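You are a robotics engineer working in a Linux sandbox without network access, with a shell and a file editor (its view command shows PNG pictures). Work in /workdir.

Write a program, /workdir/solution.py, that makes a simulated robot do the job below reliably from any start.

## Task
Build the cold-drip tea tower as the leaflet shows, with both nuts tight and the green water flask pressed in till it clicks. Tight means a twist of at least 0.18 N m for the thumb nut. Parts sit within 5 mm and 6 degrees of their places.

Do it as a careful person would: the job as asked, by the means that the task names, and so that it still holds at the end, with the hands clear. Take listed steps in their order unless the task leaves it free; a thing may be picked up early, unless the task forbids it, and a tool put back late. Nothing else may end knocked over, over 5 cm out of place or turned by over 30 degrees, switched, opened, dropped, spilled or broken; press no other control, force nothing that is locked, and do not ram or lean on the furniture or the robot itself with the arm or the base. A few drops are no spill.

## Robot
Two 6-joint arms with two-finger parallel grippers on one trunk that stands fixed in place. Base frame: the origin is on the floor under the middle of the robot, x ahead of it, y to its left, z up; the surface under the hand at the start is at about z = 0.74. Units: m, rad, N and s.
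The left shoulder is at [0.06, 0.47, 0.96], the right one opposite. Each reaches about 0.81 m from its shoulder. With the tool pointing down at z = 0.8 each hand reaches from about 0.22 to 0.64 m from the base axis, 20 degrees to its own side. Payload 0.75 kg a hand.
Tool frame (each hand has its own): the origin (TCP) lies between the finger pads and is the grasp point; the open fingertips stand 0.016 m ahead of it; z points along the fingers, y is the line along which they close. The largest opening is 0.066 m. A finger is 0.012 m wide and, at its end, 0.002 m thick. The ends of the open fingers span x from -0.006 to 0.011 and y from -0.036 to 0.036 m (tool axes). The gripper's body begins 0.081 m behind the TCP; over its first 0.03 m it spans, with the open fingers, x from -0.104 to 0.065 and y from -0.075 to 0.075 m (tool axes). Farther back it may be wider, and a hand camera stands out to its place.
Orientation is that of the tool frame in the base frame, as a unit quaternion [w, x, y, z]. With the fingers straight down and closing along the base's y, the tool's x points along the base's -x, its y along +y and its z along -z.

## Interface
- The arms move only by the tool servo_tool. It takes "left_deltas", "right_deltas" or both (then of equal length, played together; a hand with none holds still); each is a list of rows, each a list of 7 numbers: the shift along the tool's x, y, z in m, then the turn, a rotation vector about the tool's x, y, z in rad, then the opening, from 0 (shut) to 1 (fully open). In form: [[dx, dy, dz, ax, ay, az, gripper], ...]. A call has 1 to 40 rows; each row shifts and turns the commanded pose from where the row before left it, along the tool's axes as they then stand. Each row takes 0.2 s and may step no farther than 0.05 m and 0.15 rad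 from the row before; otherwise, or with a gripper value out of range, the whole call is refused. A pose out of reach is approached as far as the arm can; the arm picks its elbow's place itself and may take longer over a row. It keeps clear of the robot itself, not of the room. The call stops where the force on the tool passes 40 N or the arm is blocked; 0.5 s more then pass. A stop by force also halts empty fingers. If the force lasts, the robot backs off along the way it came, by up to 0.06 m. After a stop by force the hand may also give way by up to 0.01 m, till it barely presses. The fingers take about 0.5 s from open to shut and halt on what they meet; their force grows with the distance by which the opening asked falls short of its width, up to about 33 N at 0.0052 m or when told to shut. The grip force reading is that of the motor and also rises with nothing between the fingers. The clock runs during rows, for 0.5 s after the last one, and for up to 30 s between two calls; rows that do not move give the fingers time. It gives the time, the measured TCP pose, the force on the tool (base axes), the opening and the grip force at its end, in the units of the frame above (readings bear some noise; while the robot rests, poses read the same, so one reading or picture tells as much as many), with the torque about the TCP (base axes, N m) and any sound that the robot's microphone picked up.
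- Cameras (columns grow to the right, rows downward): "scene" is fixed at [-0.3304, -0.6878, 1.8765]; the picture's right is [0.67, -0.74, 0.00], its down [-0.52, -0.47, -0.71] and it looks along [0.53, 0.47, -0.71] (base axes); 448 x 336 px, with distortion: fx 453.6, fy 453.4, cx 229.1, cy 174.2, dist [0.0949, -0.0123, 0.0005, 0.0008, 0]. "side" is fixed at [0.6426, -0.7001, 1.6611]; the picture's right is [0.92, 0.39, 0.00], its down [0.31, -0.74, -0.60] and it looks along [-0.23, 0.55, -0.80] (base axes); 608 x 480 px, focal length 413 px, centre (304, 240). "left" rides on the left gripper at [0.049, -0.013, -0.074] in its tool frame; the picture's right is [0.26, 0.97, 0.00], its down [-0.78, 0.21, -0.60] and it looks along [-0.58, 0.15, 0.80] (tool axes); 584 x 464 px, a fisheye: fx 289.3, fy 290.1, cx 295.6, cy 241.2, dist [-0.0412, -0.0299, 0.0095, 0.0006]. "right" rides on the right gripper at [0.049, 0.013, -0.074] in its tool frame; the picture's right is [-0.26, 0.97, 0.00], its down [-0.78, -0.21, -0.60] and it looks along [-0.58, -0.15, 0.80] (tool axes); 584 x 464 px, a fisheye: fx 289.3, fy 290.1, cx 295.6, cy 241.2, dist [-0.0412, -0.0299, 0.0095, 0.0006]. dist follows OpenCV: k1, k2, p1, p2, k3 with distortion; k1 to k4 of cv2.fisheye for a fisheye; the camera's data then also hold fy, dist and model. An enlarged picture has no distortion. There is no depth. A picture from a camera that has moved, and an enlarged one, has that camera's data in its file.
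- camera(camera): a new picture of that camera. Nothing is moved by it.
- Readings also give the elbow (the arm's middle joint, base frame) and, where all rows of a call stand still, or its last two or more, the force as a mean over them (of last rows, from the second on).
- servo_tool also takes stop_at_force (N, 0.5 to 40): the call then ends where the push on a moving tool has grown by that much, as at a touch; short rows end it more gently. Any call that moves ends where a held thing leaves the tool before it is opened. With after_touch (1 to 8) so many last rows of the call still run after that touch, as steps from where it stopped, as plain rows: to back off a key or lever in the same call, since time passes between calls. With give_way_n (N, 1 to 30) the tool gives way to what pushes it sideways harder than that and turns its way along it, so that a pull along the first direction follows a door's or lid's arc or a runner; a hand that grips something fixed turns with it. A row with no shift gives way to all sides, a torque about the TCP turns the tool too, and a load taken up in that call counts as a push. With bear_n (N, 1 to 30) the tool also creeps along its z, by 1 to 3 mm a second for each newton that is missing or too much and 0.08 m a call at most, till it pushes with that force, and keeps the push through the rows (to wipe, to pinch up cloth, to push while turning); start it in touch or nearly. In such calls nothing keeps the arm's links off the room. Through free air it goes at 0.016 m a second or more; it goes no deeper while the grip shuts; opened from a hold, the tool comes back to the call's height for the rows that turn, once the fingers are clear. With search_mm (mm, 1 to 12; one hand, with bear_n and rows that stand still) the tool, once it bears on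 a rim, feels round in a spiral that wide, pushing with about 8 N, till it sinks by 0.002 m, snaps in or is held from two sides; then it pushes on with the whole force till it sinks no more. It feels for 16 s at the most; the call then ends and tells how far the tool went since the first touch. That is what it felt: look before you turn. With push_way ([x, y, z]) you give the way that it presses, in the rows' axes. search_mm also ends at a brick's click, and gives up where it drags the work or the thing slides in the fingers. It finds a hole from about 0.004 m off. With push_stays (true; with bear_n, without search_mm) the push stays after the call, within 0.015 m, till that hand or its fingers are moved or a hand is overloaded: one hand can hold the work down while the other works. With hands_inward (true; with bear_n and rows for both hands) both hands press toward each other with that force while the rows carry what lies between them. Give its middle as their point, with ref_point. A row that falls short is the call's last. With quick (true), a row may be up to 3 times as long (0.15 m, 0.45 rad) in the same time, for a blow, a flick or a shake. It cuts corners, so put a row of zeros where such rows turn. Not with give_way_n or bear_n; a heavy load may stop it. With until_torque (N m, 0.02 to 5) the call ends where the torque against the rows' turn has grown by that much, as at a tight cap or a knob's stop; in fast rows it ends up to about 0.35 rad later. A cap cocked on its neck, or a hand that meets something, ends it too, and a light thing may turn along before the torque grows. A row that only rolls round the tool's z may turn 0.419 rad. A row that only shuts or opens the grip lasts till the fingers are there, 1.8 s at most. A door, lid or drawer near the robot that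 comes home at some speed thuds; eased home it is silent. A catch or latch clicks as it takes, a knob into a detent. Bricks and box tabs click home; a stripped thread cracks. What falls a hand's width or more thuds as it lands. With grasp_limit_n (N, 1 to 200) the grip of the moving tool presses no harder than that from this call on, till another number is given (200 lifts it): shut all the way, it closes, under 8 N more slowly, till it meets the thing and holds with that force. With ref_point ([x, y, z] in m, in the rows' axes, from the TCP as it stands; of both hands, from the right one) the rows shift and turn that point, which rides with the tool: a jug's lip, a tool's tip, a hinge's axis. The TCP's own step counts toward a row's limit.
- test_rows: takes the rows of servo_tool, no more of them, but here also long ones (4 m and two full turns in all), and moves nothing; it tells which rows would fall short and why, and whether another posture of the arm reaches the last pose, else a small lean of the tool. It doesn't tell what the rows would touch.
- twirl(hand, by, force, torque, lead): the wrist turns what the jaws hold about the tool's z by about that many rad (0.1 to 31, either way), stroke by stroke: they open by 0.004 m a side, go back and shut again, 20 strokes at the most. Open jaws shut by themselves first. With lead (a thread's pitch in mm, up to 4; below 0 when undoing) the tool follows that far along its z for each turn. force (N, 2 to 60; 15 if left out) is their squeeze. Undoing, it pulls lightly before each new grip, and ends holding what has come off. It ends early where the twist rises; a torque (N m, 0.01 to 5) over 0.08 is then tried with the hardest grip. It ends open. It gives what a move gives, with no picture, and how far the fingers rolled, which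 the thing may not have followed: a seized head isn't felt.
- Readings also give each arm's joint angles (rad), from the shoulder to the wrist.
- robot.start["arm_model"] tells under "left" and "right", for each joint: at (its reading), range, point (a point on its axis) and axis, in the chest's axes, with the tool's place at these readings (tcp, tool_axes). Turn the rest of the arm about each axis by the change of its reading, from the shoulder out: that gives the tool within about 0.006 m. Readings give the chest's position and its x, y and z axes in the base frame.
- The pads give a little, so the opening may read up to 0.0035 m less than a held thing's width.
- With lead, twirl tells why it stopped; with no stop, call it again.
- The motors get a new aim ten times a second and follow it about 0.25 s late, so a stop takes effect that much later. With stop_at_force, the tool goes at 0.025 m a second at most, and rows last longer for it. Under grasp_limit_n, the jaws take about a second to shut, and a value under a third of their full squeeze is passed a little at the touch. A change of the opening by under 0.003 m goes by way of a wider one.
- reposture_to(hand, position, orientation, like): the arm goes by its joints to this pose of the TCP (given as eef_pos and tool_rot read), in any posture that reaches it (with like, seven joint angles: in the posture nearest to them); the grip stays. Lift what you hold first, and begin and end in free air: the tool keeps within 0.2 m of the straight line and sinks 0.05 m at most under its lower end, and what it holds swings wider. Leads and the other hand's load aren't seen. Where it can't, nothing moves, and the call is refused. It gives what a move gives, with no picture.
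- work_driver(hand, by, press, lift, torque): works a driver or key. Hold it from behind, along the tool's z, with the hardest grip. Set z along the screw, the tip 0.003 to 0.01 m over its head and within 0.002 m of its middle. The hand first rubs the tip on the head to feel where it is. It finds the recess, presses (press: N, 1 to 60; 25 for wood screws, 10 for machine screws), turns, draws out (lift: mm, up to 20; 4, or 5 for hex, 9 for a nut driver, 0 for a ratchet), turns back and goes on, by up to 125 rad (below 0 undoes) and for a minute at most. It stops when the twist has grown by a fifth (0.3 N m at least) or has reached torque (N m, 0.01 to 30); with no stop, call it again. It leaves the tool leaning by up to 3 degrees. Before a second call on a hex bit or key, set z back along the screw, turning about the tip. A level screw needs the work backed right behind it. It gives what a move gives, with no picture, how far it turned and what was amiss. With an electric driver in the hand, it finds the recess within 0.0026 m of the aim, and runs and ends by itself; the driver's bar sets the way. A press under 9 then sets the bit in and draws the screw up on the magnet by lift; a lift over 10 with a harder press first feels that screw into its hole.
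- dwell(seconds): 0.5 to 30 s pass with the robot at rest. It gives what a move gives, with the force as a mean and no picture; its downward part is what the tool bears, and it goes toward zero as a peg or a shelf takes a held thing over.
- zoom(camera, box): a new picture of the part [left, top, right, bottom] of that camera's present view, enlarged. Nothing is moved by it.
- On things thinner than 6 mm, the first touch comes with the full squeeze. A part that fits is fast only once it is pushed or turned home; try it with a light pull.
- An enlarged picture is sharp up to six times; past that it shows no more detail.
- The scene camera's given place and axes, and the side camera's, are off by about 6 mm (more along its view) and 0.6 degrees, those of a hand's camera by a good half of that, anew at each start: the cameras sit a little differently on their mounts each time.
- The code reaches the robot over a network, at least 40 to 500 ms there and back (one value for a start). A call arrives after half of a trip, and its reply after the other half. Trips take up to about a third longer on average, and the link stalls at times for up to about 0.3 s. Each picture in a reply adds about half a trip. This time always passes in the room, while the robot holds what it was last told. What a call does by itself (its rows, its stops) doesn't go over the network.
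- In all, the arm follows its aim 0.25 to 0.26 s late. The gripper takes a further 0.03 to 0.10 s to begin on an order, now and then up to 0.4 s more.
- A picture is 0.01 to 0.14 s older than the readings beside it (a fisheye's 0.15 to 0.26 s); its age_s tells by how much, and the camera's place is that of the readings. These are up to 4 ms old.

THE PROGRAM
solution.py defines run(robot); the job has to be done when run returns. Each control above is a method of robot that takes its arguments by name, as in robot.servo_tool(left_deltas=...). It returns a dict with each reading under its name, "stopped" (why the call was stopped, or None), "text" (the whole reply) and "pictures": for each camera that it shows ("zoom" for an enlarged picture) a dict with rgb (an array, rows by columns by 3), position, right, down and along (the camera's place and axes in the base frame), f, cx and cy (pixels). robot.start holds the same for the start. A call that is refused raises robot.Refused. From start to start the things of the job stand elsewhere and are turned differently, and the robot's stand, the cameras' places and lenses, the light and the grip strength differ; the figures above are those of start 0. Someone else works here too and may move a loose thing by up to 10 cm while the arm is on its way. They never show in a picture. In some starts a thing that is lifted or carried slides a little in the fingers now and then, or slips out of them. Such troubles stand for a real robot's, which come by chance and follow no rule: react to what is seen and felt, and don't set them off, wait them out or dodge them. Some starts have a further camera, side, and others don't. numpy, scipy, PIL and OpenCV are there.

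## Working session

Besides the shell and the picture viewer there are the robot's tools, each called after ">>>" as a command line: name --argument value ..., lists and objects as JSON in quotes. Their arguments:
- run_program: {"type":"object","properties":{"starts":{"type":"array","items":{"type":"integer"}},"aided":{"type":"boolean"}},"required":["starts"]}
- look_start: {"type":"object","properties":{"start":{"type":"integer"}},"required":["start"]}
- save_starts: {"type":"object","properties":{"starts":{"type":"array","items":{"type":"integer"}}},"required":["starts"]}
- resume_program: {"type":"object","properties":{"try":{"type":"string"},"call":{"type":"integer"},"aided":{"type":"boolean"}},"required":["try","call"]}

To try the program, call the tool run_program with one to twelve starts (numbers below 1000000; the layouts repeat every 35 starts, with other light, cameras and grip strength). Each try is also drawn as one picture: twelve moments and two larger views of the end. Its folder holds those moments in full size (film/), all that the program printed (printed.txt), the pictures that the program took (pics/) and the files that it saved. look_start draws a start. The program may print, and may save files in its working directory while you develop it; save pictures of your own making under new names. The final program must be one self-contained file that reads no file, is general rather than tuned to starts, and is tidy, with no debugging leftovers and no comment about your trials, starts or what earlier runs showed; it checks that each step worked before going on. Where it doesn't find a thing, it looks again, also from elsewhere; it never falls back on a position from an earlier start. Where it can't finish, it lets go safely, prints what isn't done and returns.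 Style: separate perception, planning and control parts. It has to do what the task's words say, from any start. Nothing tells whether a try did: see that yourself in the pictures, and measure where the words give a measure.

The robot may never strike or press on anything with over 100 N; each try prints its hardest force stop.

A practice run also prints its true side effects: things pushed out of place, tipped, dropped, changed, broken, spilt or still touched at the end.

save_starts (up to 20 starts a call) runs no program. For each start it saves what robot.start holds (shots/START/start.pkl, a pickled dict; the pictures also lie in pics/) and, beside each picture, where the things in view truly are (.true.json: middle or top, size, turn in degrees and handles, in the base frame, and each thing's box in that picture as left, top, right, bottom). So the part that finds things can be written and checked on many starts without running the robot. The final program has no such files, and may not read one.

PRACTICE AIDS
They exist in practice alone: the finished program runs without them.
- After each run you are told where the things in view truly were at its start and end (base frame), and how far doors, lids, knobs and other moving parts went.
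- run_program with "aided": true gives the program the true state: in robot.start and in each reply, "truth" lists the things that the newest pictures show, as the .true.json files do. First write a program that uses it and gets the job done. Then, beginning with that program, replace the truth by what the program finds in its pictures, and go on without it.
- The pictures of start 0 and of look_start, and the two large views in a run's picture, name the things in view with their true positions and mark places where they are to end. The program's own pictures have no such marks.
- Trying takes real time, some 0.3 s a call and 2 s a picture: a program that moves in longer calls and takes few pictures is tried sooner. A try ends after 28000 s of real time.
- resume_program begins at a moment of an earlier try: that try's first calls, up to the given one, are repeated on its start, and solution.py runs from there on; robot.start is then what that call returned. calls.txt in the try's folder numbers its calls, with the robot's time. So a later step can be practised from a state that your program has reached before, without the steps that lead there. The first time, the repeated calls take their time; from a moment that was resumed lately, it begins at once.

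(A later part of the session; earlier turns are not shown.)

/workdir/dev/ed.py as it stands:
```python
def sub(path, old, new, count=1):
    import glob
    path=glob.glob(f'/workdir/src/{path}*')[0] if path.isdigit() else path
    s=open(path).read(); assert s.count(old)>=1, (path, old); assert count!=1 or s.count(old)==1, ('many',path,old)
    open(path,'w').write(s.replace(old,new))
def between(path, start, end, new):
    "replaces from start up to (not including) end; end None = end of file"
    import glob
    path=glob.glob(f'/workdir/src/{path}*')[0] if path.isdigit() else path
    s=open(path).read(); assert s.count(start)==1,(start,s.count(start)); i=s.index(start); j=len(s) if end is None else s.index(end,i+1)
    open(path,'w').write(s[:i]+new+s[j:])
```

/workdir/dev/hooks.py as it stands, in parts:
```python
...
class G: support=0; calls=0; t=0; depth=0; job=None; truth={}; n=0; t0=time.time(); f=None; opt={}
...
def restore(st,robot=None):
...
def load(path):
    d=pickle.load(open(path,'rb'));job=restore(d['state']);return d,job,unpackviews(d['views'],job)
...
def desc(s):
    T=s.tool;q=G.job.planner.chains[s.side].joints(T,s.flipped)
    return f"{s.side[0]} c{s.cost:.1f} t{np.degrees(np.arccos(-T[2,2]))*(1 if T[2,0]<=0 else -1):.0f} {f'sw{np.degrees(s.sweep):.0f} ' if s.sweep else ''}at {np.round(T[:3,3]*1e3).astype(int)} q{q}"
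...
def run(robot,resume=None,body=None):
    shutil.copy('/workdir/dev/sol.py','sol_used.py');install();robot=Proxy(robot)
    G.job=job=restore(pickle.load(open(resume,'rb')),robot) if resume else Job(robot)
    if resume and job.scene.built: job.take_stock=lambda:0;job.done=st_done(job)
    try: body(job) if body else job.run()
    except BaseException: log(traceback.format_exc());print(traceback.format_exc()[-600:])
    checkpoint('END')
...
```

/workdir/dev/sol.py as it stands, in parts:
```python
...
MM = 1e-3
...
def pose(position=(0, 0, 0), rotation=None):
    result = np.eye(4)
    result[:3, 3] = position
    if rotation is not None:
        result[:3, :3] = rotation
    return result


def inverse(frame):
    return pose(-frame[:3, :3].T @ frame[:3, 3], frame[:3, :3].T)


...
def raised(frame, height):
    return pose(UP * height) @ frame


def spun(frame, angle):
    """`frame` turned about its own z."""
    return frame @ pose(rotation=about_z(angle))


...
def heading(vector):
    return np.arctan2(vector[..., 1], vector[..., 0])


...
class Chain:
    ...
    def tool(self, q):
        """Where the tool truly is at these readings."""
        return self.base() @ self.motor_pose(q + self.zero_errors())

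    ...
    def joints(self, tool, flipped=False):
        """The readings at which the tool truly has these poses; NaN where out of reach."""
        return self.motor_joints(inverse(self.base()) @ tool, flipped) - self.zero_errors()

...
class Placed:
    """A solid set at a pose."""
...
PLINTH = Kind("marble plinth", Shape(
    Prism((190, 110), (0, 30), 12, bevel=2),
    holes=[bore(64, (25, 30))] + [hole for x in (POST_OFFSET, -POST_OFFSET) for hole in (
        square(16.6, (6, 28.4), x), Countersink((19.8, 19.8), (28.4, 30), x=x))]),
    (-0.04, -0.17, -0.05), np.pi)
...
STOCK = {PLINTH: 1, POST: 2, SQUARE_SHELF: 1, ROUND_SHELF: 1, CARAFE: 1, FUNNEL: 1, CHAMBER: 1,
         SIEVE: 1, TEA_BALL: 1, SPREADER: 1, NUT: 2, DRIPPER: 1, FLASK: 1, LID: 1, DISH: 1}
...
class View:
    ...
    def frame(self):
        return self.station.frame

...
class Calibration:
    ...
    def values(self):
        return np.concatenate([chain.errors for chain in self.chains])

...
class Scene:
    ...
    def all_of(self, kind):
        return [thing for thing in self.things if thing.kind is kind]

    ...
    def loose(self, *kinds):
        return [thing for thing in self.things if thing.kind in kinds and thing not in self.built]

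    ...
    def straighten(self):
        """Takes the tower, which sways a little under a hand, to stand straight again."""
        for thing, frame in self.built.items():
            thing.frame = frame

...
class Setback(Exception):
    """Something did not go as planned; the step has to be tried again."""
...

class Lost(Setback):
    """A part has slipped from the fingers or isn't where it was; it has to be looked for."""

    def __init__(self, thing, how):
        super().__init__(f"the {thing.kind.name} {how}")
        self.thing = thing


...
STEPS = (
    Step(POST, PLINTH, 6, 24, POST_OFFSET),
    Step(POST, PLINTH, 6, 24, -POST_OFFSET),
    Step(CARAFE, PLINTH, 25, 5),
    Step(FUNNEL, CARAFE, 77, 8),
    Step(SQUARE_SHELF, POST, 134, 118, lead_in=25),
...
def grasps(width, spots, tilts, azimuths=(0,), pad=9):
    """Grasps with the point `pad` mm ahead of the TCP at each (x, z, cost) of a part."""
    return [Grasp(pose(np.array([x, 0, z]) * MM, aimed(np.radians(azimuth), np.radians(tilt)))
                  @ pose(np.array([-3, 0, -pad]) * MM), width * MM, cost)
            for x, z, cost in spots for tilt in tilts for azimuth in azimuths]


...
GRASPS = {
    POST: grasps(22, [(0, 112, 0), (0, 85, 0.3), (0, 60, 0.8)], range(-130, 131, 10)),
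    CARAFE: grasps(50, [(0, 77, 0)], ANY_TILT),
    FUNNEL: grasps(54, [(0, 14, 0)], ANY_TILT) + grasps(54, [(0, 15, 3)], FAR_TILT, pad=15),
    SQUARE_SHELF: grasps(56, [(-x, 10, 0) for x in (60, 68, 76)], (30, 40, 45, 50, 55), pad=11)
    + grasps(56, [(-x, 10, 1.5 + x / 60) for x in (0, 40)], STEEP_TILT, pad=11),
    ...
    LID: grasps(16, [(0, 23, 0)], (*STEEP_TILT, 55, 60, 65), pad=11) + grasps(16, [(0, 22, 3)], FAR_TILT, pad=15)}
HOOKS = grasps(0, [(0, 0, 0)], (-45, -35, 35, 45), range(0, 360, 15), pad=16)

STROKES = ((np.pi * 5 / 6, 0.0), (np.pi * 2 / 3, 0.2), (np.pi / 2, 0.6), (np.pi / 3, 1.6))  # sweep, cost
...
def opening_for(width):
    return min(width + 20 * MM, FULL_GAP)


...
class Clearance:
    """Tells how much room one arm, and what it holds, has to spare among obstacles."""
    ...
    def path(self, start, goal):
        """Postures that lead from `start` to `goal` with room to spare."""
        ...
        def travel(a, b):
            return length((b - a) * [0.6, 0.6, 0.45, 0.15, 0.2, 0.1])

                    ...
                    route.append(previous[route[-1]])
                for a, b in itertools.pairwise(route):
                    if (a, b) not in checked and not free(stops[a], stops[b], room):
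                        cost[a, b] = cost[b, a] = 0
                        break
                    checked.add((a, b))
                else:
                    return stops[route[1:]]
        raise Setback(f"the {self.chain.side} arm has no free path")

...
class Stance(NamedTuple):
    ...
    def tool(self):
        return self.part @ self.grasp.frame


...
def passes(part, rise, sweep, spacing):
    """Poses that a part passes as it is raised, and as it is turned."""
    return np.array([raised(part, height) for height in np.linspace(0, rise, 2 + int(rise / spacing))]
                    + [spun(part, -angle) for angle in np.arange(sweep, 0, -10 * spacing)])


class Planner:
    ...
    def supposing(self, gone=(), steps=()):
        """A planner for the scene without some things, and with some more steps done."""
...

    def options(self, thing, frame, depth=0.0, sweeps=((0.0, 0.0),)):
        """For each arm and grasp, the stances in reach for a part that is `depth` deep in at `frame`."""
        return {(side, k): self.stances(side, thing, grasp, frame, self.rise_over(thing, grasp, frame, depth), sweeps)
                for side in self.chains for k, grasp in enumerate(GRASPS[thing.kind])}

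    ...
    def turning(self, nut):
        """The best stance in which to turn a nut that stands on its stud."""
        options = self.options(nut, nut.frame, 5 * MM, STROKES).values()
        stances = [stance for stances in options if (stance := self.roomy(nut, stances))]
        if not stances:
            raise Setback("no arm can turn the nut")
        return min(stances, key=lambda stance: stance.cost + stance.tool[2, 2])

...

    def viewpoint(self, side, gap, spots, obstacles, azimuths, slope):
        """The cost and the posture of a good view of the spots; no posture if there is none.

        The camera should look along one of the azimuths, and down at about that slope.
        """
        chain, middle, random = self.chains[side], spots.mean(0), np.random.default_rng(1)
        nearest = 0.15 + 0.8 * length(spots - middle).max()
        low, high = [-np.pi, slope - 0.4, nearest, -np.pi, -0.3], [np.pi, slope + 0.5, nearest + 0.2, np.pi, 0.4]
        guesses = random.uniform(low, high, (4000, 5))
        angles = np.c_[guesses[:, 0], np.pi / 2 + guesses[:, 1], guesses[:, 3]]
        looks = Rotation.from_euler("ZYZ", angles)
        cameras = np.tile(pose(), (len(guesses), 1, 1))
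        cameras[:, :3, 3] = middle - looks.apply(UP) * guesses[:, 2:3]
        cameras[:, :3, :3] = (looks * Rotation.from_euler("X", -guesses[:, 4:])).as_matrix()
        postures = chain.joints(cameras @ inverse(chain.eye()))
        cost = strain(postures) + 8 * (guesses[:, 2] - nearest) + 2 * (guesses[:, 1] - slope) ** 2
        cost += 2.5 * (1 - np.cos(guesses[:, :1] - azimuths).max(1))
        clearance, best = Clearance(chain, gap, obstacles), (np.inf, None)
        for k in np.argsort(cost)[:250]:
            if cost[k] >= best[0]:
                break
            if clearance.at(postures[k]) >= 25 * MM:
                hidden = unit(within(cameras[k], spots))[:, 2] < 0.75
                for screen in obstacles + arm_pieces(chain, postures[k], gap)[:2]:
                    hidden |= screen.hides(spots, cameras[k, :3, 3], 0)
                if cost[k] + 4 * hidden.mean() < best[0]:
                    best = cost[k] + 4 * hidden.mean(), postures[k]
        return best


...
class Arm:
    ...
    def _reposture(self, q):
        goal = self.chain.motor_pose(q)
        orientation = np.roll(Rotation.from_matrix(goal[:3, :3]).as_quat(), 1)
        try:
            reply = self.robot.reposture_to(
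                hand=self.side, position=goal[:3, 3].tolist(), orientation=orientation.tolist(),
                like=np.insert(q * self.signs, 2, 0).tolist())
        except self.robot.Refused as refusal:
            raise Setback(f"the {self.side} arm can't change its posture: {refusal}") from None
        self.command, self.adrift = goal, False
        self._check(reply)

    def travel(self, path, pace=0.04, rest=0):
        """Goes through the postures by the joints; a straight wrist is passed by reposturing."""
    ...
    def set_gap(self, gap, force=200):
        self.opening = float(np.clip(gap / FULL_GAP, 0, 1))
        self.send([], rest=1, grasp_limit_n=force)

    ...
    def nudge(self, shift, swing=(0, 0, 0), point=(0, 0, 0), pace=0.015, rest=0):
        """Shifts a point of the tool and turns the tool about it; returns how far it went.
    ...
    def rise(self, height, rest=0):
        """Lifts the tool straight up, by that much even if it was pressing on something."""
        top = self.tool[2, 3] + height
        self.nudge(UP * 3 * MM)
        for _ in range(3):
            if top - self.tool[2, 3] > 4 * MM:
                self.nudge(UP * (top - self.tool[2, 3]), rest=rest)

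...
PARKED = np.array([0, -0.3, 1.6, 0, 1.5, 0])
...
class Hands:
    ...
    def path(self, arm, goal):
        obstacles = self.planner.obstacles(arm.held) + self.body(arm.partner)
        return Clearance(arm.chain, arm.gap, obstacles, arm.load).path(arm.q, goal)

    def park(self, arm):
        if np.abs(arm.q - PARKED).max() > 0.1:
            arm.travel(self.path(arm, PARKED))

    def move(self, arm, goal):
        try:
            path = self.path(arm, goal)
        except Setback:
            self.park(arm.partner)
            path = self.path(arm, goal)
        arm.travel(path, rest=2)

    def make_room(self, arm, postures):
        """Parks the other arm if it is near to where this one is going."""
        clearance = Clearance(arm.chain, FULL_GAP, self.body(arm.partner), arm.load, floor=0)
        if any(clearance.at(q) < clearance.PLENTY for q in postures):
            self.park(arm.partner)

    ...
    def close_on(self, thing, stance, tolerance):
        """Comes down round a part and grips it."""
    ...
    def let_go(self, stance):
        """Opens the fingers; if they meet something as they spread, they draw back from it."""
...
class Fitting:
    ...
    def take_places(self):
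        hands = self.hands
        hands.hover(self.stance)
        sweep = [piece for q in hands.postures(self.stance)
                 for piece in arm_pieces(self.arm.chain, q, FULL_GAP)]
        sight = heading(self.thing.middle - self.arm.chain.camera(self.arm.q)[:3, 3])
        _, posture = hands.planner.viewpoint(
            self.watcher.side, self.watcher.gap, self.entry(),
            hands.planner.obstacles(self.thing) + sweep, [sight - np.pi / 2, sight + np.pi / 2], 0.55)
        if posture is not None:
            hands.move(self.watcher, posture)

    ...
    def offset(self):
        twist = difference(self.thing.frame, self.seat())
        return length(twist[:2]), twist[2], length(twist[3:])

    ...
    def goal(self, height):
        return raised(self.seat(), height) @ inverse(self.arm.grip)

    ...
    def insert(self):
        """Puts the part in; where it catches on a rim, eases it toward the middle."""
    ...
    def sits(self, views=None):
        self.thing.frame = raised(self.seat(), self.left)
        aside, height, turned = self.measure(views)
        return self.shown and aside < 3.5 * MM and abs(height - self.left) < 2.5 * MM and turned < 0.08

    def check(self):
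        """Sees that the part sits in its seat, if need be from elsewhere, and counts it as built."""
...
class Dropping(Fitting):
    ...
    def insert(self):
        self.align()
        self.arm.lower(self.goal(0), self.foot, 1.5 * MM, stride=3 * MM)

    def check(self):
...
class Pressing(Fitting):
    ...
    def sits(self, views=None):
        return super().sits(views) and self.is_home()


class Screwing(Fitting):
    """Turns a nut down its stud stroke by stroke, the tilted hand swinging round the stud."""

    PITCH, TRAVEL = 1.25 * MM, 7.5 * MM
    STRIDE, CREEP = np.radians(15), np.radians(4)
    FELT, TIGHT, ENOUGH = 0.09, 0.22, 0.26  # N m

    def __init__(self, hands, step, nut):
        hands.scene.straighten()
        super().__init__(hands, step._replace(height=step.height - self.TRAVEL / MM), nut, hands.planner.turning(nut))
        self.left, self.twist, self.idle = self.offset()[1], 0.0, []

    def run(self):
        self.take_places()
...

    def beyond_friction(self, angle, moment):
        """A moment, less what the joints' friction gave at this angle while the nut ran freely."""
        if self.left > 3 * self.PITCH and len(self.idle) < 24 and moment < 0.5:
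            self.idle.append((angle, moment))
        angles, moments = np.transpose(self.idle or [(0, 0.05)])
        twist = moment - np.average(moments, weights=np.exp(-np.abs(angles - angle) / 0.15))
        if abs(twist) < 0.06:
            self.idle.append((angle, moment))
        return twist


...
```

```bash
cd /workdir; cat > /tmp/e.py <<'E'
import sys; sys.path.insert(0,'/workdir/dev')
from ed import *
sub('50','''HOOKS = grasps(''','''NUT_TURNS = [grasp for tilt in range(30, 70, 3) for beyond, cost in ((6, 0), (3, 0.5), (0, 1.5), (-3, 3))
             for grasp in grasps(27.5, [(beyond, 11, cost)], [tilt], pad=11)]  # a tight nut rolls out of a shallow grip
HOOKS = grasps(''')
sub('50','''    def options(self, thing, frame, depth=0.0, sweeps=((0.0, 0.0),)):''','''    def options(self, thing, frame, depth=0.0, sweeps=((0.0, 0.0),), choices=()):''')
sub('50','enumerate(GRASPS[thing.kind])}','enumerate(choices or GRASPS[thing.kind])}')
sub('50','self.options(nut, nut.frame, 5 * MM, STROKES).values()','self.options(nut, nut.frame, 5 * MM, STROKES, NUT_TURNS).values()')
sub('50','stance.cost + stance.tool[2, 2])','stance.cost + stance.grasp.cost + stance.tool[2, 2])')
sub('50','''    def viewpoint(self, side, gap, spots, obstacles, azimuths, slope):
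        """The cost and the posture of a good view of the spots; no posture if there is none.

        The camera should look along one of the azimuths, and down at about that slope.
''','''    def viewpoint(self, side, gap, spots, obstacles, azimuths, slope, subjects=()):
        """The cost and the posture of a good view of the spots; no posture if there is none.

        The camera should look along one of the azimuths, and down at about that slope. The arm
        keeps clear of the obstacles, which may also hide the spots, and of the subjects.
''')
sub('50','Clearance(chain, gap, obstacles), (np.inf, None)','Clearance(chain, gap, [*obstacles, *subjects]), (np.inf, None)')
sub('70','''        sight = heading(''','''        carried = [Placed(self.thing.solid, part) for part in passes(self.stance.part, self.stance.rise, 0, 0.02)]
        sight = heading(''')
sub('70','''[sight - np.pi / 2, sight + np.pi / 2], 0.55)''','''[sight - np.pi / 2, sight + np.pi / 2], 0.55, carried)''')
sub('50','''class Lost(Setback):''','''class NoWay(Setback):
    """An arm can't go the way it was to go; it still stands in free air."""


class Lost(Setback):''')
sub('50','raise Setback(f"the {self.chain.side} arm has no free path")','raise NoWay(f"the {self.chain.side} arm has no free path")')
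sub('60','''raise Setback(f"the {self.side} arm can't change''','''raise NoWay(f"the {self.side} arm can't change''')
between('65','    def move(self, arm, goal):','    def make_room','''    def move(self, arm, goal):
        """Brings an arm into a posture; if need be, it bends its wrist over where it parks."""
        try:
            arm.travel(self.path(arm, goal), rest=2)
        except NoWay:
            self.park(arm.partner)
            for bend in (arm.q[4], goal[4]) if arm.q[4] * goal[4] < 0 else ():
                arm.travel(self.path(arm, np.r_[PARKED[:4], 0.3 * np.sign(bend), 0]))
            arm.travel(self.path(arm, goal), rest=2)

''')
between('70','''    FELT, TIGHT, ENOUGH''','''    def beyond_friction''','''    FELT, FIRM = 0.09, 0.16  # N m
    PROOF = 0.12  # N m: by how much a stroke's twists must exceed FIRM, in all, for the nut to be tight

    def __init__(self, hands, step, nut):
        hands.scene.straighten()
        super().__init__(hands, step._replace(height=step.height - self.TRAVEL / MM), nut, hands.planner.turning(nut))
        self.left, self.twist, self.idle, self.proofs = self.offset()[1], 0.0, [], 0

    def run(self):
        """Turns till two strokes, each with a fresh grip, have found the nut tight."""
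        for _ in range(4):
            self.find()
            try:
                self.tighten()
            except Lost:
                self.hands.let_go(self.stance)
            self.arm.rise(self.stance.rise)
            if self.proofs == 2:
                self.left = 0.0
                return self.check()
        raise Setback("the fingers keep slipping off the nut")

    def find(self):
        self.take_places()
        if not self.sits():
            self.check()
            self.take_places()
        self.left = np.clip(self.offset()[1], 0, self.TRAVEL)
        self.hands.scene.straighten()

    def tighten(self):
        arm, stance = self.arm, self.stance
        seat = pose(self.seat()[:3, 3], stance.part[:3, :3])
        arm.set_gap(opening_for(stance.grasp.width))
        for _ in range(int(60 / stance.sweep)):
            stance = stance._replace(part=raised(seat, self.left))
            self.hands.scene.built[self.thing] = stance.part
            self.hands.close_on(self.thing, stance, 0.7 * MM)
            angle = self.stroke(arm, stance)
            self.hands.let_go(stance)
            if self.proofs == 2:
                return
            self.left = max(self.left - angle / (2 * np.pi) * self.PITCH, 0)
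            back = np.array([spun(raised(stance.part, 7 * MM), -left) for left in np.linspace(angle, 0, 5)])
            arm.travel(arm.chain.joints(back @ stance.grasp.frame, stance.flipped), rest=1)
        raise Setback("the nut doesn't get tight")

    def stroke(self, arm, stance):
        """Turns the nut as far as the arm or the nut allows; returns the angle."""
        angle = excess = resisted = 0.0
        while angle < stance.sweep - 0.01 and excess < self.PROOF and resisted < 0.4:
            wary = self.twist > self.FELT or excess or self.proofs
            stride = min(self.CREEP if wary else self.STRIDE, stance.sweep - angle)
            angle, foot = angle + stride, arm.grip[:3, 3]
            miss = arm.miss(spun(stance.part, -angle) @ inverse(arm.grip), foot)
            lift = np.clip(arm.borne - 1, -2, 2) * 0.3 * MM + min(miss[2] + 1.5 * MM, 0)
            arm.nudge(np.r_[miss[:2], lift], miss[3:], foot, pace=0.028)
            self.twist = self.beyond_friction(angle, arm.moment[2])
            excess += max(self.twist - self.FIRM, 0)
            resisted += stride * (excess > 0)
        self.proofs = self.proofs + (excess >= self.PROOF) if excess else 0
        return angle

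''')
E
python /tmp/e.py; cat > dev/turns.py <<'E'
import hooks,sys,glob,pickle,time,numpy as np
from sol import *
job=hooks.restore(pickle.load(open('runs/028_start50/ck/'+sorted(__import__('os').listdir('runs/028_start50/ck'),key=lambda s:int(s[:-4]))[0],'rb')));hooks.G.job=job
P=job.planner;loose=job.scene.loose(*STOCK);pl=job.scene.all_of(PLINTH)[0];job.scene.furniture[1:]=[]
for x in (.48,.53,.58,.6):
  for y in (-.15,-.1,-.05,0,.05):
    pl.frame=pose((x,y,pl.frame[2,3]),pl.frame[:3,:3]);job.scene.built[pl]=pl.frame;o=[];t=time.time()
    for n in (11,12):
        L=P.supposing(loose,STEPS[:n]);nut=list(L.scene.built)[-1]
        try: s=L.turning(nut);o.append(f'g{s.grasp.cost} '+hooks.desc(s).split(' at')[0])
        except Setback: o.append('NONE')
    print(x,y,o,round(time.time()-t,1))
E
./p dev/turns.py
```

```text
0.48 -0.15 ['g0 r c0.3 t30 sw150', 'g0 r c0.6 t45 sw120'] 2.0
0.48 -0.1 ['g0 r c0.5 t30 sw150', 'g0 r c1.0 t48 sw90'] 1.8
0.48 -0.05 ['g0 r c0.6 t36 sw120', 'g0 l c1.0 t51 sw90'] 1.8
0.48 0 ['g0 r c0.7 t48 sw120', 'g0 l c0.7 t51 sw120'] 1.9
0.48 0.05 ['g0 r c1.0 t48 sw90', 'g0 l c0.6 t39 sw120'] 1.8
0.53 -0.15 ['g0 r c0.5 t30 sw120', 'g0 r c1.0 t48 sw90'] 1.6
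0.53 -0.1 ['g0 r c0.6 t39 sw120', 'g0 r c1.3 t54 sw90'] 1.6
0.53 -0.05 ['g0 r c0.7 t51 sw120', 'g0 l c1.4 t57 sw90'] 1.4
0.53 0 ['g0 r c1.1 t48 sw90', 'g0 l c1.0 t51 sw90'] 1.4
0.53 0.05 ['g0 r c1.3 t57 sw90', 'g0 l c0.7 t51 sw120'] 1.5
0.58 -0.15 ['g0 r c0.6 t48 sw120', 'g0 r c1.3 t57 sw90'] 1.3
0.58 -0.1 ['g0 r c0.8 t54 sw120', 'g0 r c2.1 t57 sw60'] 1.1
0.58 -0.05 ['g0 r c1.1 t51 sw90', 'g0 l c2.2 t60 sw60'] 1.0
0.58 0 ['g0 r c1.4 t57 sw90', 'g0 l c1.3 t60 sw90'] 0.9
0.58 0.05 ['g0 r c2.2 t60 sw60', 'g0 l c1.1 t54 sw90'] 1.1
0.6 -0.15 ['g0 r c0.8 t51 sw120', 'g0 r c1.5 t60 sw90'] 1.2
0.6 -0.1 ['g0 r c1.1 t48 sw90', 'g0 r c2.3 t60 sw60'] 1.0
0.6 -0.05 ['g0 r c1.2 t54 sw90', 'g0 l c2.4 t66 sw60'] 0.9
0.6 0 ['g0 r c1.7 t63 sw90', 'g0 l c1.8 t63 sw90'] 0.8
0.6 0.05 ['g0 r c2.4 t63 sw60', 'g0 l c1.2 t57 sw90'] 0.9
```

```bash
cd /workdir; ls; wc -l src/*; cat dev/hooks.py
```

```text
dev
lg
p
pics
q
runs
shots
solution.py
src
start0
   231 src/10_geometry.py
   260 src/15_shapes.py
   157 src/20_parts.py
   249 src/30_camera.py
   286 src/35_edges.py
   214 src/40_scene.py
   525 src/50_plan.py
   264 src/60_control.py
   163 src/65_hands.py
   404 src/70_job.py
  2753 total
"development instruments: logs, overlays, checkpoints"
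import os
os.environ['OMP_NUM_THREADS']=os.environ['OPENBLAS_NUM_THREADS']='1'
import sys, time, pickle, json, functools, traceback, shutil, numpy as np, cv2
import sol as S, draw, util
from sol import *
cv2.setNumThreads(1)
np.set_printoptions(precision=1,suppress=True,linewidth=200)
class G: support=0; calls=0; t=0; depth=0; job=None; truth={}; n=0; t0=time.time(); f=None; opt={}
def log(*a):
    if G.f is None: G.f=open('log.txt','w')
    print(f'{G.calls:4d} {G.t:5.0f} '+' '*G.depth,*a,file=G.f,flush=True)
class Proxy:
    def __init__(s,r): s.r=r;s.start=r.start;s.Refused=r.Refused
    def __getattr__(s,n):
        def f(**k):
            G.calls+=1
            try: r=getattr(s.r,n)(**k)
            except s.r.Refused as e: log('REFUSED',n,e);raise
            G.t=r.get('time',G.t)
            extra=[l for l in r['text'].split('\n') if l and not l.startswith(('left_','right_','chest','time','truth','left joints allow','right joints allow','stops so far'))]
            if n not in('camera','zoom') and (extra or r['stopped']): log('TEXT',n,r['stopped'],extra)
            if 'truth' in r: G.truth=r['truth']
            G.last=r
            return r
        return f
def wrapm(cls,name,before=None,after=None):
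    if not hasattr(cls,name): return
    old=getattr(cls,name)
    @functools.wraps(old)
    def f(*a,**k):
        if before: before(*a,**k)
        G.depth+=1
        try: r=old(*a,**k)
        except Setback as e:
            if not hasattr(e,'seen'): e.seen=1;log('SETBACK',name,e)
            raise
        finally: G.depth-=1
        if after: after(r,*a,**k)
        return r
    setattr(cls,name,f)
def state(job):
    sc=job.scene
    return dict(things=[(t.kind.name,t.frame) for t in sc.things],built={sc.things.index(t):f for t,f in sc.built.items()},
        furniture=[(p.solid.corners,p.frame) for p in sc.furniture],cal=(sc.calibration.mean,sc.calibration.information),
        arms={h:dict({k:v for k,v in a.__dict__.items() if k not in('robot','chain','held','partner')},chain=(a.chain.mount,a.chain.errors,a.chain.shoulder),held=sc.things.index(a.held) if a.held in sc.things else None) for h,a in job.hands.arms.items()},
        mat=sc.mat and sc.mat.corners,calls=G.calls,extra={k:v for k,v in job.__dict__.items() if isinstance(v,(int,float,str,set))})
def restore(st,robot=None):
    K={k.name:k for k in STOCK};things=[Thing(K[n],f) for n,f in st['things']]
    def init(a,robot,h):
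        d=dict(st['arms'][h]);m,e,sh=d.pop('chain');a.lead=np.zeros(6);a.extra_sag=np.zeros(6);a.adrift=True;a.held_gap=0;a.__dict__.update(d);a.robot=robot;a.chain=Chain(h,sh,m);a.chain.errors=np.r_[e,np.zeros(len(a.chain.errors)-len(e))]
        a.held=None if d['held'] is None else things[d['held']]
    old=Arm.__init__;Arm.__init__=init
    try: job=Job(robot)
    finally: Arm.__init__=old
    sc=job.scene;sc.things=things;sc.built={things[i]:st['built'][i] if isinstance(st['built'],dict) else things[i].frame for i in st['built']};sc.furniture=[Placed(Hull(c/MM),f) for c,f in st['furniture']]
    sc.calibration.mean,sc.calibration.information=st['cal'];job.__dict__.update(st['extra']);G.calls=st['calls']
    if st.get('mat') is not None: sc.mat=Hull(st['mat']/MM)
    elif sc.built: x,y=list(sc.built)[0].frame[:2,3]/MM;sc.mat=box((x-250,750),(max(y-640,-580),min(y+640,580)),(0,2000))
    return job
def packviews(views):
    sts=list(dict.fromkeys(v.station for v in views))
    return dict(stations=[(s.chain.side,s.q,s.gap,s.other[1],s.other[2]) for s in sts],
      views=[(sts.index(v.station),cv2.imencode('.jpg',v.rgb,[1,97,cv2.IMWRITE_JPEG_SAMPLING_FACTOR,cv2.IMWRITE_JPEG_SAMPLING_FACTOR_444])[1],v.focal,v.centre+.5,v.fisheye) for v in views])
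def unpackviews(d,job):
    C={h:a.chain for h,a in job.hands.arms.items()};O={'left':'right','right':'left'}
    sts=[Station((C[h],q,g),(C[O[h]],q2,g2)) for h,q,g,q2,g2 in d['stations']]
    return [View(dict(rgb=cv2.imdecode(j,1),f=f[0],fy=f[1],cx=c[0],cy=c[1],dist=k,model='fisheye' if k is not None else None),sts[i]) for i,j,f,c,k in d['views']]
def record(tag,views,**k):
    os.makedirs('m',exist_ok=True);G.n+=1
    pickle.dump(dict(state=state(G.job),views=packviews(views),truth=G.truth,**k),open(f'm/{G.calls:04d}_{tag}.pkl','wb'))
def load(path):
    d=pickle.load(open(path,'rb'));job=restore(d['state']);return d,job,unpackviews(d['views'],job)
def checkpoint(tag):
    os.makedirs('ck',exist_ok=True);pickle.dump(state(G.job),open(f'ck/{G.calls}.pkl','wb'));log('CHECKPOINT',tag,f'real {time.time()-G.t0:.0f} cpu {time.process_time():.0f} {time.strftime("%H:%M")}')
def short(t): return t.kind.name.split()[-1] if 'shelf' not in t.kind.name else t.kind.name[:5]
def desc(s):
    T=s.tool;q=G.job.planner.chains[s.side].joints(T,s.flipped)
    return f"{s.side[0]} c{s.cost:.1f} t{np.degrees(np.arccos(-T[2,2]))*(1 if T[2,0]<=0 else -1):.0f} {f'sw{np.degrees(s.sweep):.0f} ' if s.sweep else ''}at {np.round(T[:3,3]*1e3).astype(int)} q{q}"
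def true_of(t):
    T=G.truth['things'] if isinstance(G.truth,dict) and 'things' in G.truth else G.truth
    c=[x for x in T or [] if t.kind.name in x['name']]
    if not c: return ''
    x=min(c,key=lambda x:length(t.middle-x['centre']));return f"true {np.array(x['centre'])*1e3} y{x.get('yaw')} t{x.get('tilt')}"+(str({k:v for k,v in x.items() if k not in('name','centre','yaw','box','size','boxes','tilt','foot_top_z')} or ''))
def install():
    pass
    wrapm(Job,'do',lambda j,st,*a:checkpoint(f'STEP {st.kind.name}'))
    wrapm(Scene,'take_stock',lambda s,v:record('stock',v),lambda r,s,v:log('missing',[k.name for k in s.missing()]))
    wrapm(Job,'make',lambda j,m,*a:log('plan',m.how,short(m.thing),desc(m.take),'>',desc(m.put)))
    def c0(s,t,v,*a,**k):
        G.before=t.frame
        if s.built and len(v)==1 and not getattr(G,'lock',0): record('confirm_'+short(t),v,thing=(t.kind.name,t.frame))
    wrapm(Scene,'confirm',c0,lambda r,s,t,v,*a,**k:log('confirm',short(t),r,f'{G.support:.2f}',difference(t.frame,G.before)*1e3,t.middle*1e3))
    def s0(s,v,*a,**k):
        if s.built: record('search',v,args=a,kw=k)
    wrapm(Scene,'review',s0)
    wrapm(Scene,'search',None,lambda r,s,*a,**k:s.built and log('search',[(short(t),t.middle*1e3,int(np.degrees(np.arccos(t.frame[2,2]*.999999)))) for t in r]))
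    wrapm(Fit,'support',None,lambda r,*a:setattr(G,'support',r))
    def m0(s,t,v,*a,**k): G.before=t.frame;record('tower_'+short(t),v,thing=s.things.index(t),args=a,kw=k)
    wrapm(Scene,'measure_at_tower',m0)
    wrapm(Fitting,'measure',None,lambda r,f,*a,**k:log('measure',short(f.thing),f'{G.support:.2f}','change',difference(f.thing.frame,G.before)*1e3,'off seat',difference(f.thing.frame,f.seat())*1e3,true_of(f.thing)))
    wrapm(Arm,'lower',None,lambda r,a,g,p,*x,**k:log('lower',a.side[0],'miss',a.miss(g,p)*1e3,'F',a.force))
    def bf(r,s,a,m): G.seg=getattr(G,'seg',[])+[(m*100,r*100)]
    wrapm(Screwing,'beyond_friction',None,bf)
    def sk(r,s,a,st): x=np.array(G.seg).round().astype(int).T;G.seg=[];log('stroke',round(np.degrees(r[0])),'M',x[0],'net',x[1],true_of(s.thing))
    wrapm(Screwing,'stroke',None,sk)
    wrapm(Planner,'turning',None,lambda r,*a:log('turning',desc(r)))
    wrapm(Arm,'square_up',None,lambda r,a,g,p,*x,**k:log('square',a.side[0],'miss',a.miss(g,p)*1e3))
    wrapm(Arm,'set_gap',None,lambda r,a,*x,**k:log('gap',a.side[0],x,f'{a.gap*1e3:.1f}'))
    wrapm(Arm,'travel',None,lambda r,a,p,*x,**k:log('travel',a.side[0],len(p),'dq',(a.q-p[-1])*1e3))
    wrapm(Arm,'_reposture',None,lambda r,a,q:log('reposture',a.side[0],'dq',(a.q-q)*1e3))
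    wrapm(Arm,'nudge',None,lambda r,a,w,sw=(0,0,0),*x,**k:log('. nudge',a.side[0],w@about_z(a.q[0])*1e3,np.array(sw)*1e3 if np.any(sw) else '','went',r@about_z(a.q[0])*1e3,'F',a.force@about_z(a.q[0]),f'{a.borne:.1f}'))
def st_done(job): return job.done or len(job.scene.built)-1
def run(robot,resume=None,body=None):
    shutil.copy('/workdir/dev/sol.py','sol_used.py');install();robot=Proxy(robot)
    G.job=job=restore(pickle.load(open(resume,'rb')),robot) if resume else Job(robot)
    if resume and job.scene.built: job.take_stock=lambda:0;job.done=st_done(job)
    try: body(job) if body else job.run()
    except BaseException: log(traceback.format_exc());print(traceback.format_exc()[-600:])
    checkpoint('END')
def resync(job,calls):
    "for a resume at a moment without its own checkpoint"
    G.calls=calls
    for a in job.hands.arms.values():
        a.held=None;a._read(a.robot.start);a.command=a.chain.motor_pose(a.q-a._sag(a.q));a.adrift=True;a.opening=min(1,a.gap/FULL_GAP)
def locked(cls,name):
    import fcntl,ctypes
    old=getattr(cls,name)
    def f(*a,**k):
        if getattr(G,'lock',0): return old(*a,**k)
        with open(f'/tmp/heavy{os.getpid()%2}.lock','w') as h:
            fcntl.flock(h,fcntl.LOCK_EX);G.lock=1
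            try: return old(*a,**k)
            finally: G.lock=0;ctypes.CDLL(None).malloc_trim(0)
    setattr(cls,name,f)
```

```bash
cd /workdir; cat src/70_job.py
```

```text
# ======================================================================================
# Job: fitting one part
# ======================================================================================

class Fitting:
    """One arm holds a part over its seat and puts it in; the other one watches."""

    def __init__(self, hands, step, thing, stance):
        self.hands, self.step, self.thing, self.stance = hands, step, thing, stance
        self.arm, self.depth = hands.arms[stance.side], step.depth * MM
        self.watcher, self.shown = self.arm.partner, False
        self.left = 0.0  # how far above its seat the part should stand by itself

    def entry(self):
        """Points round the place where the part meets its seat."""
        seat, skin = self.hands.planner.seat(self.step), self.thing.solid.skin
        foot = thinned(skin[skin[:, 2] < 12 * MM], 12 * MM)
        return np.vstack([carry(raised(seat, self.step.depth * MM + up), foot) for up in (3 * MM, 20 * MM)])

    def take_places(self):
        hands = self.hands
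        hands.hover(self.stance)
        sweep = [piece for q in hands.postures(self.stance)
                 for piece in arm_pieces(self.arm.chain, q, FULL_GAP)]
        carried = [Placed(self.thing.solid, part) for part in passes(self.stance.part, self.stance.rise, 0, 0.02)]
        sight = heading(self.thing.middle - self.arm.chain.camera(self.arm.q)[:3, 3])
        _, posture = hands.planner.viewpoint(
            self.watcher.side, self.watcher.gap, self.entry(),
            hands.planner.obstacles(self.thing) + sweep, [sight - np.pi / 2, sight + np.pi / 2], 0.55, carried)
        if posture is not None:
            hands.move(self.watcher, posture)

    def measure(self, views=None):
        """Measures the part anew; returns how far it is aside of its seat, above it and turned."""
        if views is None:
            self.arm.send([], rest=1)
            views = [self.arm.look()] + self.watcher.look_closely(self.entry())
        pivot = self.arm.tool @ pose(PAD) if self.arm.held else self.thing.frame
        self.shown = self.hands.scene.measure_at_tower(self.thing, views, pivot) > SHOWS
        if self.arm.held:
            self.arm.hold(self.thing)
        return self.offset()

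    def offset(self):
        twist = difference(self.thing.frame, self.seat())
        return length(twist[:2]), twist[2], length(twist[3:])

    def seat(self):
        """Where the part belongs, turned as little as may be from how it is turned now."""
        seat, axes = self.hands.planner.seat(self.step), upright(self.thing.frame)[:3, :3]
        if self.thing.kind.period:
            axes = about_z(wrap(heading(seat[:3, 0]) - heading(axes[:, 0]), self.thing.kind.period)) @ axes
        return pose(seat[:3, 3], axes)

    def goal(self, height):
        return raised(self.seat(), height) @ inverse(self.arm.grip)

    @property
    def foot(self):
        return self.arm.grip[:3, 3]

    def align(self):
        """Makes the part plumb and upright: just above its entry, unless it is in already."""
        for _ in range(4):
            aside, height, turned = self.measure()
            if not self.shown or turned > 0.6:
                raise Setback(f"the {self.thing.kind.name} isn't held as it should be")
            if aside < 1.5 * MM and turned < 0.02 and height < self.depth + 8 * MM:
                return
            if height < self.depth - 4 * MM:
                self.arm.lower(self.goal(height), self.foot, 1.5 * MM, 0.02)
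                return
            if height < self.depth + 3 * MM:
                self.arm.rise(self.depth + 12 * MM - height)
            self.arm.lower(self.goal(self.depth + 5 * MM), self.foot, 0.8 * MM, 0.012)

    def sink(self):
        """Lowers the part till it bears on something."""
        arm, entered = self.arm, self.depth - 2 * MM
        if self.offset()[1] > self.depth + 1.5 * MM:
            if arm.lower(self.goal(entered), self.foot, 0.4 * MM, stride=2.5 * MM, push=2.5) > 1.2 * MM:
                return
        if self.offset()[1] > 25 * MM and arm.lower(self.goal(entered - 8 * MM), self.foot, stride=3 * MM) < 2 * MM:
            if arm.lower(self.goal(8 * MM), self.foot, 2 * MM, 0.025) > 2 * MM:
                return
        arm.lower(self.goal(-8 * MM), self.foot, stride=3 * MM)

    def is_home(self):
        """With a sieve or a spreader, the fingertips may meet the rim below before it is quite down."""
        return self.offset()[1] < (4.5 if self.thing.kind in (SIEVE, SPREADER) else 2) * MM

    def insert(self):
        """Puts the part in; where it catches on a rim, eases it toward the middle."""
        self.align()
        for attempt in range(12):
            self.sink()
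            aside, height, turned = self.measure()
            if self.is_home():
                return
            if aside > 2.5 * MM or turned > 0.06 or attempt % 4 == 3:
                self.arm.rise(10 * MM)
                self.align()
            else:
                miss = self.arm.miss(self.goal(height), self.foot)
                feel = about_z(2.4 * attempt)[:, 0] * 0.3 * MM
                self.arm.nudge(miss[:3] + unit(miss[:3] + feel) * 0.7 * MM, miss[3:] * (turned > 0.015), self.foot)
        raise Setback(f"the {self.thing.kind.name} doesn't go in")

    def withdraw(self):
        self.hands.let_go(self.stance)
        if self.thing.kind is POST:
            self.arm.nudge(-self.arm.tool[:3, 2] * 50 * MM)
        else:
            self.arm.rise(Planner.rise_over(self.thing, self.stance.grasp, self.stance.part, 5 * MM))

    def sits(self, views=None):
        self.thing.frame = raised(self.seat(), self.left)
        aside, height, turned = self.measure(views)
        return self.shown and aside < 3.5 * MM and abs(height - self.left) < 2.5 * MM and turned < 0.08

    def check(self):
        """Sees that the part sits in its seat, if need be from elsewhere, and counts it as built."""
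        if not self.sits():
            arms = self.hands.go_round(self.entry(), (0.9, -0.9), 0.6)
            if not self.sits([view for arm in arms for view in arm.look_closely(self.entry())]):
                if self.shown:
                    raise Setback(f"the {self.thing.kind.name} doesn't sit right")
                raise Lost(self.thing, "is not in its seat")
        self.hands.scene.straighten()
        self.hands.scene.built[self.thing] = self.thing.frame = raised(self.seat(), self.left)

    def run(self):
        try:
            self.take_places()
            self.insert()
        except Lost:
            if self.offset()[0] > 20 * MM:
                raise
        self.withdraw()
        self.check()


class Dropping(Fitting):
    """The fingers don't fit into the sieve, so the tea ball is let go in its mouth."""

    def insert(self):
        self.align()
        self.arm.lower(self.goal(0), self.foot, 1.5 * MM, stride=3 * MM)

    def check(self):
        self.step = self.step._replace(height=4, depth=20)
        self.thing.frame = self.seat()
        sieve = self.hands.scene.all_of(SIEVE)[0]
        if not any(holds_tea(sieve, view) for arm in self.hands.go_round(self.entry(), (0, 2, -2), 1.5)
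                   for view in arm.look_closely(carry(sieve.frame, sieve.solid.skin))):
            raise Lost(self.thing, "is not in the sieve")
        self.hands.scene.built[self.thing] = self.thing.frame


class Pressing(Fitting):
    """The flask is home only once it has clicked."""

    def insert(self):
        self.arm.heard = ""
        super().insert()

    def is_home(self):
        return "snap" in self.arm.heard or "click" in self.arm.heard

    def sink(self):
        super().sink()
        for push in (6, 9, 12, 15):
            if not self.is_home() and self.offset()[1] < self.depth / 2:
                self.arm.lower(self.goal(-8 * MM), self.foot, 3 * MM, stride=3 * MM, push=push)

    def sits(self, views=None):
        return super().sits(views) and self.is_home()


class Screwing(Fitting):
    """Turns a nut down its stud stroke by stroke, the tilted hand swinging round the stud."""

    PITCH, TRAVEL = 1.25 * MM, 7.5 * MM
    STRIDE, CREEP = np.radians(15), np.radians(4)
    FELT, FIRM = 0.09, 0.16  # N m
    PROOF = 0.12  # N m: by how much a stroke's twists must exceed FIRM, in all, for the nut to be tight

    def __init__(self, hands, step, nut):
        hands.scene.straighten()
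        super().__init__(hands, step._replace(height=step.height - self.TRAVEL / MM), nut, hands.planner.turning(nut))
        self.left, self.twist, self.idle, self.proofs = self.offset()[1], 0.0, [], 0

    def run(self):
        """Turns till two strokes, each with a fresh grip, have found the nut tight."""
        for _ in range(4):
            self.find()
            try:
                self.tighten()
            except Lost:
                self.hands.let_go(self.stance)
            self.arm.rise(self.stance.rise)
            if self.proofs == 2:
                self.left = 0.0
                return self.check()
        raise Setback("the fingers keep slipping off the nut")

    def find(self):
        self.take_places()
        if not self.sits():
            self.check()
            self.take_places()
        self.left = np.clip(self.offset()[1], 0, self.TRAVEL)
        self.hands.scene.straighten()

    def tighten(self):
        arm, stance = self.arm, self.stance
        seat = pose(self.seat()[:3, 3], stance.part[:3, :3])
        arm.set_gap(opening_for(stance.grasp.width))
        for _ in range(int(60 / stance.sweep)):
            stance = stance._replace(part=raised(seat, self.left))
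            self.hands.scene.built[self.thing] = stance.part
            self.hands.close_on(self.thing, stance, 0.7 * MM)
            angle = self.stroke(arm, stance)
            self.hands.let_go(stance)
            if self.proofs == 2:
                return
            self.left = max(self.left - angle / (2 * np.pi) * self.PITCH, 0)
            back = np.array([spun(raised(stance.part, 7 * MM), -left) for left in np.linspace(angle, 0, 5)])
            arm.travel(arm.chain.joints(back @ stance.grasp.frame, stance.flipped), rest=1)
        raise Setback("the nut doesn't get tight")

    def stroke(self, arm, stance):
        """Turns the nut as far as the arm or the nut allows; returns the angle."""
        angle = excess = resisted = 0.0
        while angle < stance.sweep - 0.01 and excess < self.PROOF and resisted < 0.4:
            wary = self.twist > self.FELT or excess or self.proofs
            stride = min(self.CREEP if wary else self.STRIDE, stance.sweep - angle)
            angle, foot = angle + stride, arm.grip[:3, 3]
            miss = arm.miss(spun(stance.part, -angle) @ inverse(arm.grip), foot)
            lift = np.clip(arm.borne - 1, -2, 2) * 0.3 * MM + min(miss[2] + 1.5 * MM, 0)
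            arm.nudge(np.r_[miss[:2], lift], miss[3:], foot, pace=0.028)
            self.twist = self.beyond_friction(angle, arm.moment[2])
            excess += max(self.twist - self.FIRM, 0)
            resisted += stride * (excess > 0)
        self.proofs = self.proofs + (excess >= self.PROOF) if excess else 0
        return angle

    def beyond_friction(self, angle, moment):
        """A moment, less what the joints' friction gave at this angle while the nut ran freely."""
        if self.left > 3 * self.PITCH and len(self.idle) < 24 and moment < 0.5:
            self.idle.append((angle, moment))
        angles, moments = np.transpose(self.idle or [(0, 0.05)])
        twist = moment - np.average(moments, weights=np.exp(-np.abs(angles - angle) / 0.15))
        if abs(twist) < 0.06:
            self.idle.append((angle, moment))
        return twist


# ======================================================================================
# Job: the whole tower
# ======================================================================================

SURVEY = (
    (0.36, 0.40, 1.00, 0.2, -0.2, 0.6), (0.52, 0.35, 1.01, -0.3, -0.2, 0.5),
    (0.51, 0.50, 1.05, -0.7, 0, 0.8), (0.52, 0.49, 1.05, -1.3, -0.2, -0.1),
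    (0.52, 0.22, 0.96, -1.5, -0.1, 0.6), (0.48, 0.15, 0.97, -1.5, 0.9, 0.2),
    (0.54, 0.04, 0.97, -0.2, 0.6, 0.6), (0.46, 0.03, 1.00, -0.4, 0.7, -0.9),
    (0.39, 0.13, 0.96, -1.6, -0.2, -0.8), (0.46, 0.18, 0.99, 0.7, -0.6, 0.9),
    (0.31, 0.21, 1.03, -0.4, 1.0, 0.5), (0.49, 0.47, 1.01, -0.6, 0.9, -0.7))


class Job:
    """Works through the steps; after a setback it frees the hands, looks again and goes on."""

    PATIENCE = 8

    def __init__(self, robot):
        self.hands = Hands(robot)
        self.scene, self.planner = self.hands.scene, self.hands.planner
        self.surveys = self.done = 0
        self.move = self.lost = None

    # ---- looking

    def survey(self):
        """Pictures of the whole table from both hands, from other places each time."""
        views, random = [], np.random.default_rng(self.surveys)
        stops = SURVEY + random.normal(0, [0.015, 0.04, 0, 0.4, 0.15, 0.4], np.shape(SURVEY)) * (self.surveys > 0)
        self.surveys += 1
        for side, arm in self.hands.arms.items():
            self.hands.park(arm.partner)
            clearance, mirror = Clearance(arm.chain, arm.gap, self.planner.obstacles()), SIDES[side]
            for x, y, z, azimuth, tilt, roll in stops:
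                q = arm.chain.motor_joints(pose((x, mirror * y, z), aimed(mirror * azimuth, tilt, mirror * roll)))
                if strain(q) < np.inf and clearance.at(q) > 20 * MM:
                    self.hands.move(arm, q)
                    views.append(arm.look())
        return views

    def take_stock(self):
        while self.scene.missing() and self.surveys < 3:
            self.scene.take_stock(self.survey())
        if not self.scene.all_of(PLINTH):
            self.look_for(PLINTH)
        self.scene.built = {plinth: plinth.frame for plinth in self.scene.all_of(PLINTH)}

    def look_for(self, kind):
        for _ in range(3):
            self.scene.review(self.survey(), *TABLE_AREA)
            if self.scene.loose(kind):
                return
        raise Stuck(f"the {kind.name} is nowhere to be seen")

    def look_round(self, place):
        """Looks for missing parts near a place on the table."""
        spots = circle(0.1, TABLE_Z + 20 * MM, 0.03, place)[0]
        views = [arm.look() for arm in self.hands.go_round(spots, np.arange(5) * 2 * np.pi / 5, 1.05)]
        self.scene.review(views, place - 0.25, place + 0.25)

    # ---- setbacks

    def persist(self, task, *arguments):
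        for _ in range(self.PATIENCE):
            try:
                self.recover()
                return task(*arguments)
            except Setback as setback:
                print(f"Setback: {setback}")
                if isinstance(setback, Lost):
                    self.lost = setback.thing
                elif self.move:
                    self.planner.shun(self.move.take)
        raise Stuck("too many setbacks")

    def recover(self):
        self.scene.straighten()
        if self.move:
            self.hands.break_off(self.move)
            self.move = None
        if self.lost:
            lost, self.lost = self.lost, None
            self.scene.forget(lost)
            self.look_round(lost.middle[:2])

    # ---- building

    def make(self, move, step=None):
        self.move = move
        if move.how == "tow":
            self.hands.tow(move.thing, move.take, move.put)
        else:
            self.hands.take(move.thing, move.take)
            if move.how == "set down":
                self.hands.set_down(move.thing, move.put)
            else:
                fitting = {TEA_BALL: Dropping, FLASK: Pressing}.get(step.kind, Fitting)
                fitting(self.hands, step, move.thing, move.put).run()
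        self.move = None

    def clear_site(self):
        """Fetches the parts that could not be reached past the tower later."""
        for thing in dict.fromkeys(self.planner.hemmed_in()):
            if move := self.planner.aside(thing):
                self.make(move)

    def do(self, step):
        for _ in range(self.PATIENCE):
            if len(self.scene.built) > self.done + 1:
                break
            if not self.scene.loose(step.kind):
                self.look_for(step.kind)
            self.make(self.planner.next_move(step), step)
        else:
            raise Setback(f"the {step.kind.name} gets no nearer to its seat")
        if step.kind is NUT:
            screwing = Screwing(self.hands, step, list(self.scene.built)[-1])
            self.move = Move(0, "turn", screwing.thing, screwing.stance, screwing.stance)
            screwing.run()
            self.move = None

    def clear_hands(self):
        for arm in self.hands.arms.values():
            self.hands.move(arm, PARKED)

    def run(self):
        try:
            self.persist(self.take_stock)
            self.persist(self.clear_site)
            for step in STEPS[self.done:]:
                self.persist(self.do, step)
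                self.done += 1
        except Stuck as reason:
            print(f"Giving up: {reason}")
        self.lost = None
        with contextlib.suppress(Stuck):
            self.persist(self.clear_hands)
        left = [step.kind.name for step in STEPS[self.done:]]
        print("Not done: " + ", ".join(left) if left else "The tower is built.")


def run(robot):
    Job(robot).run()
```

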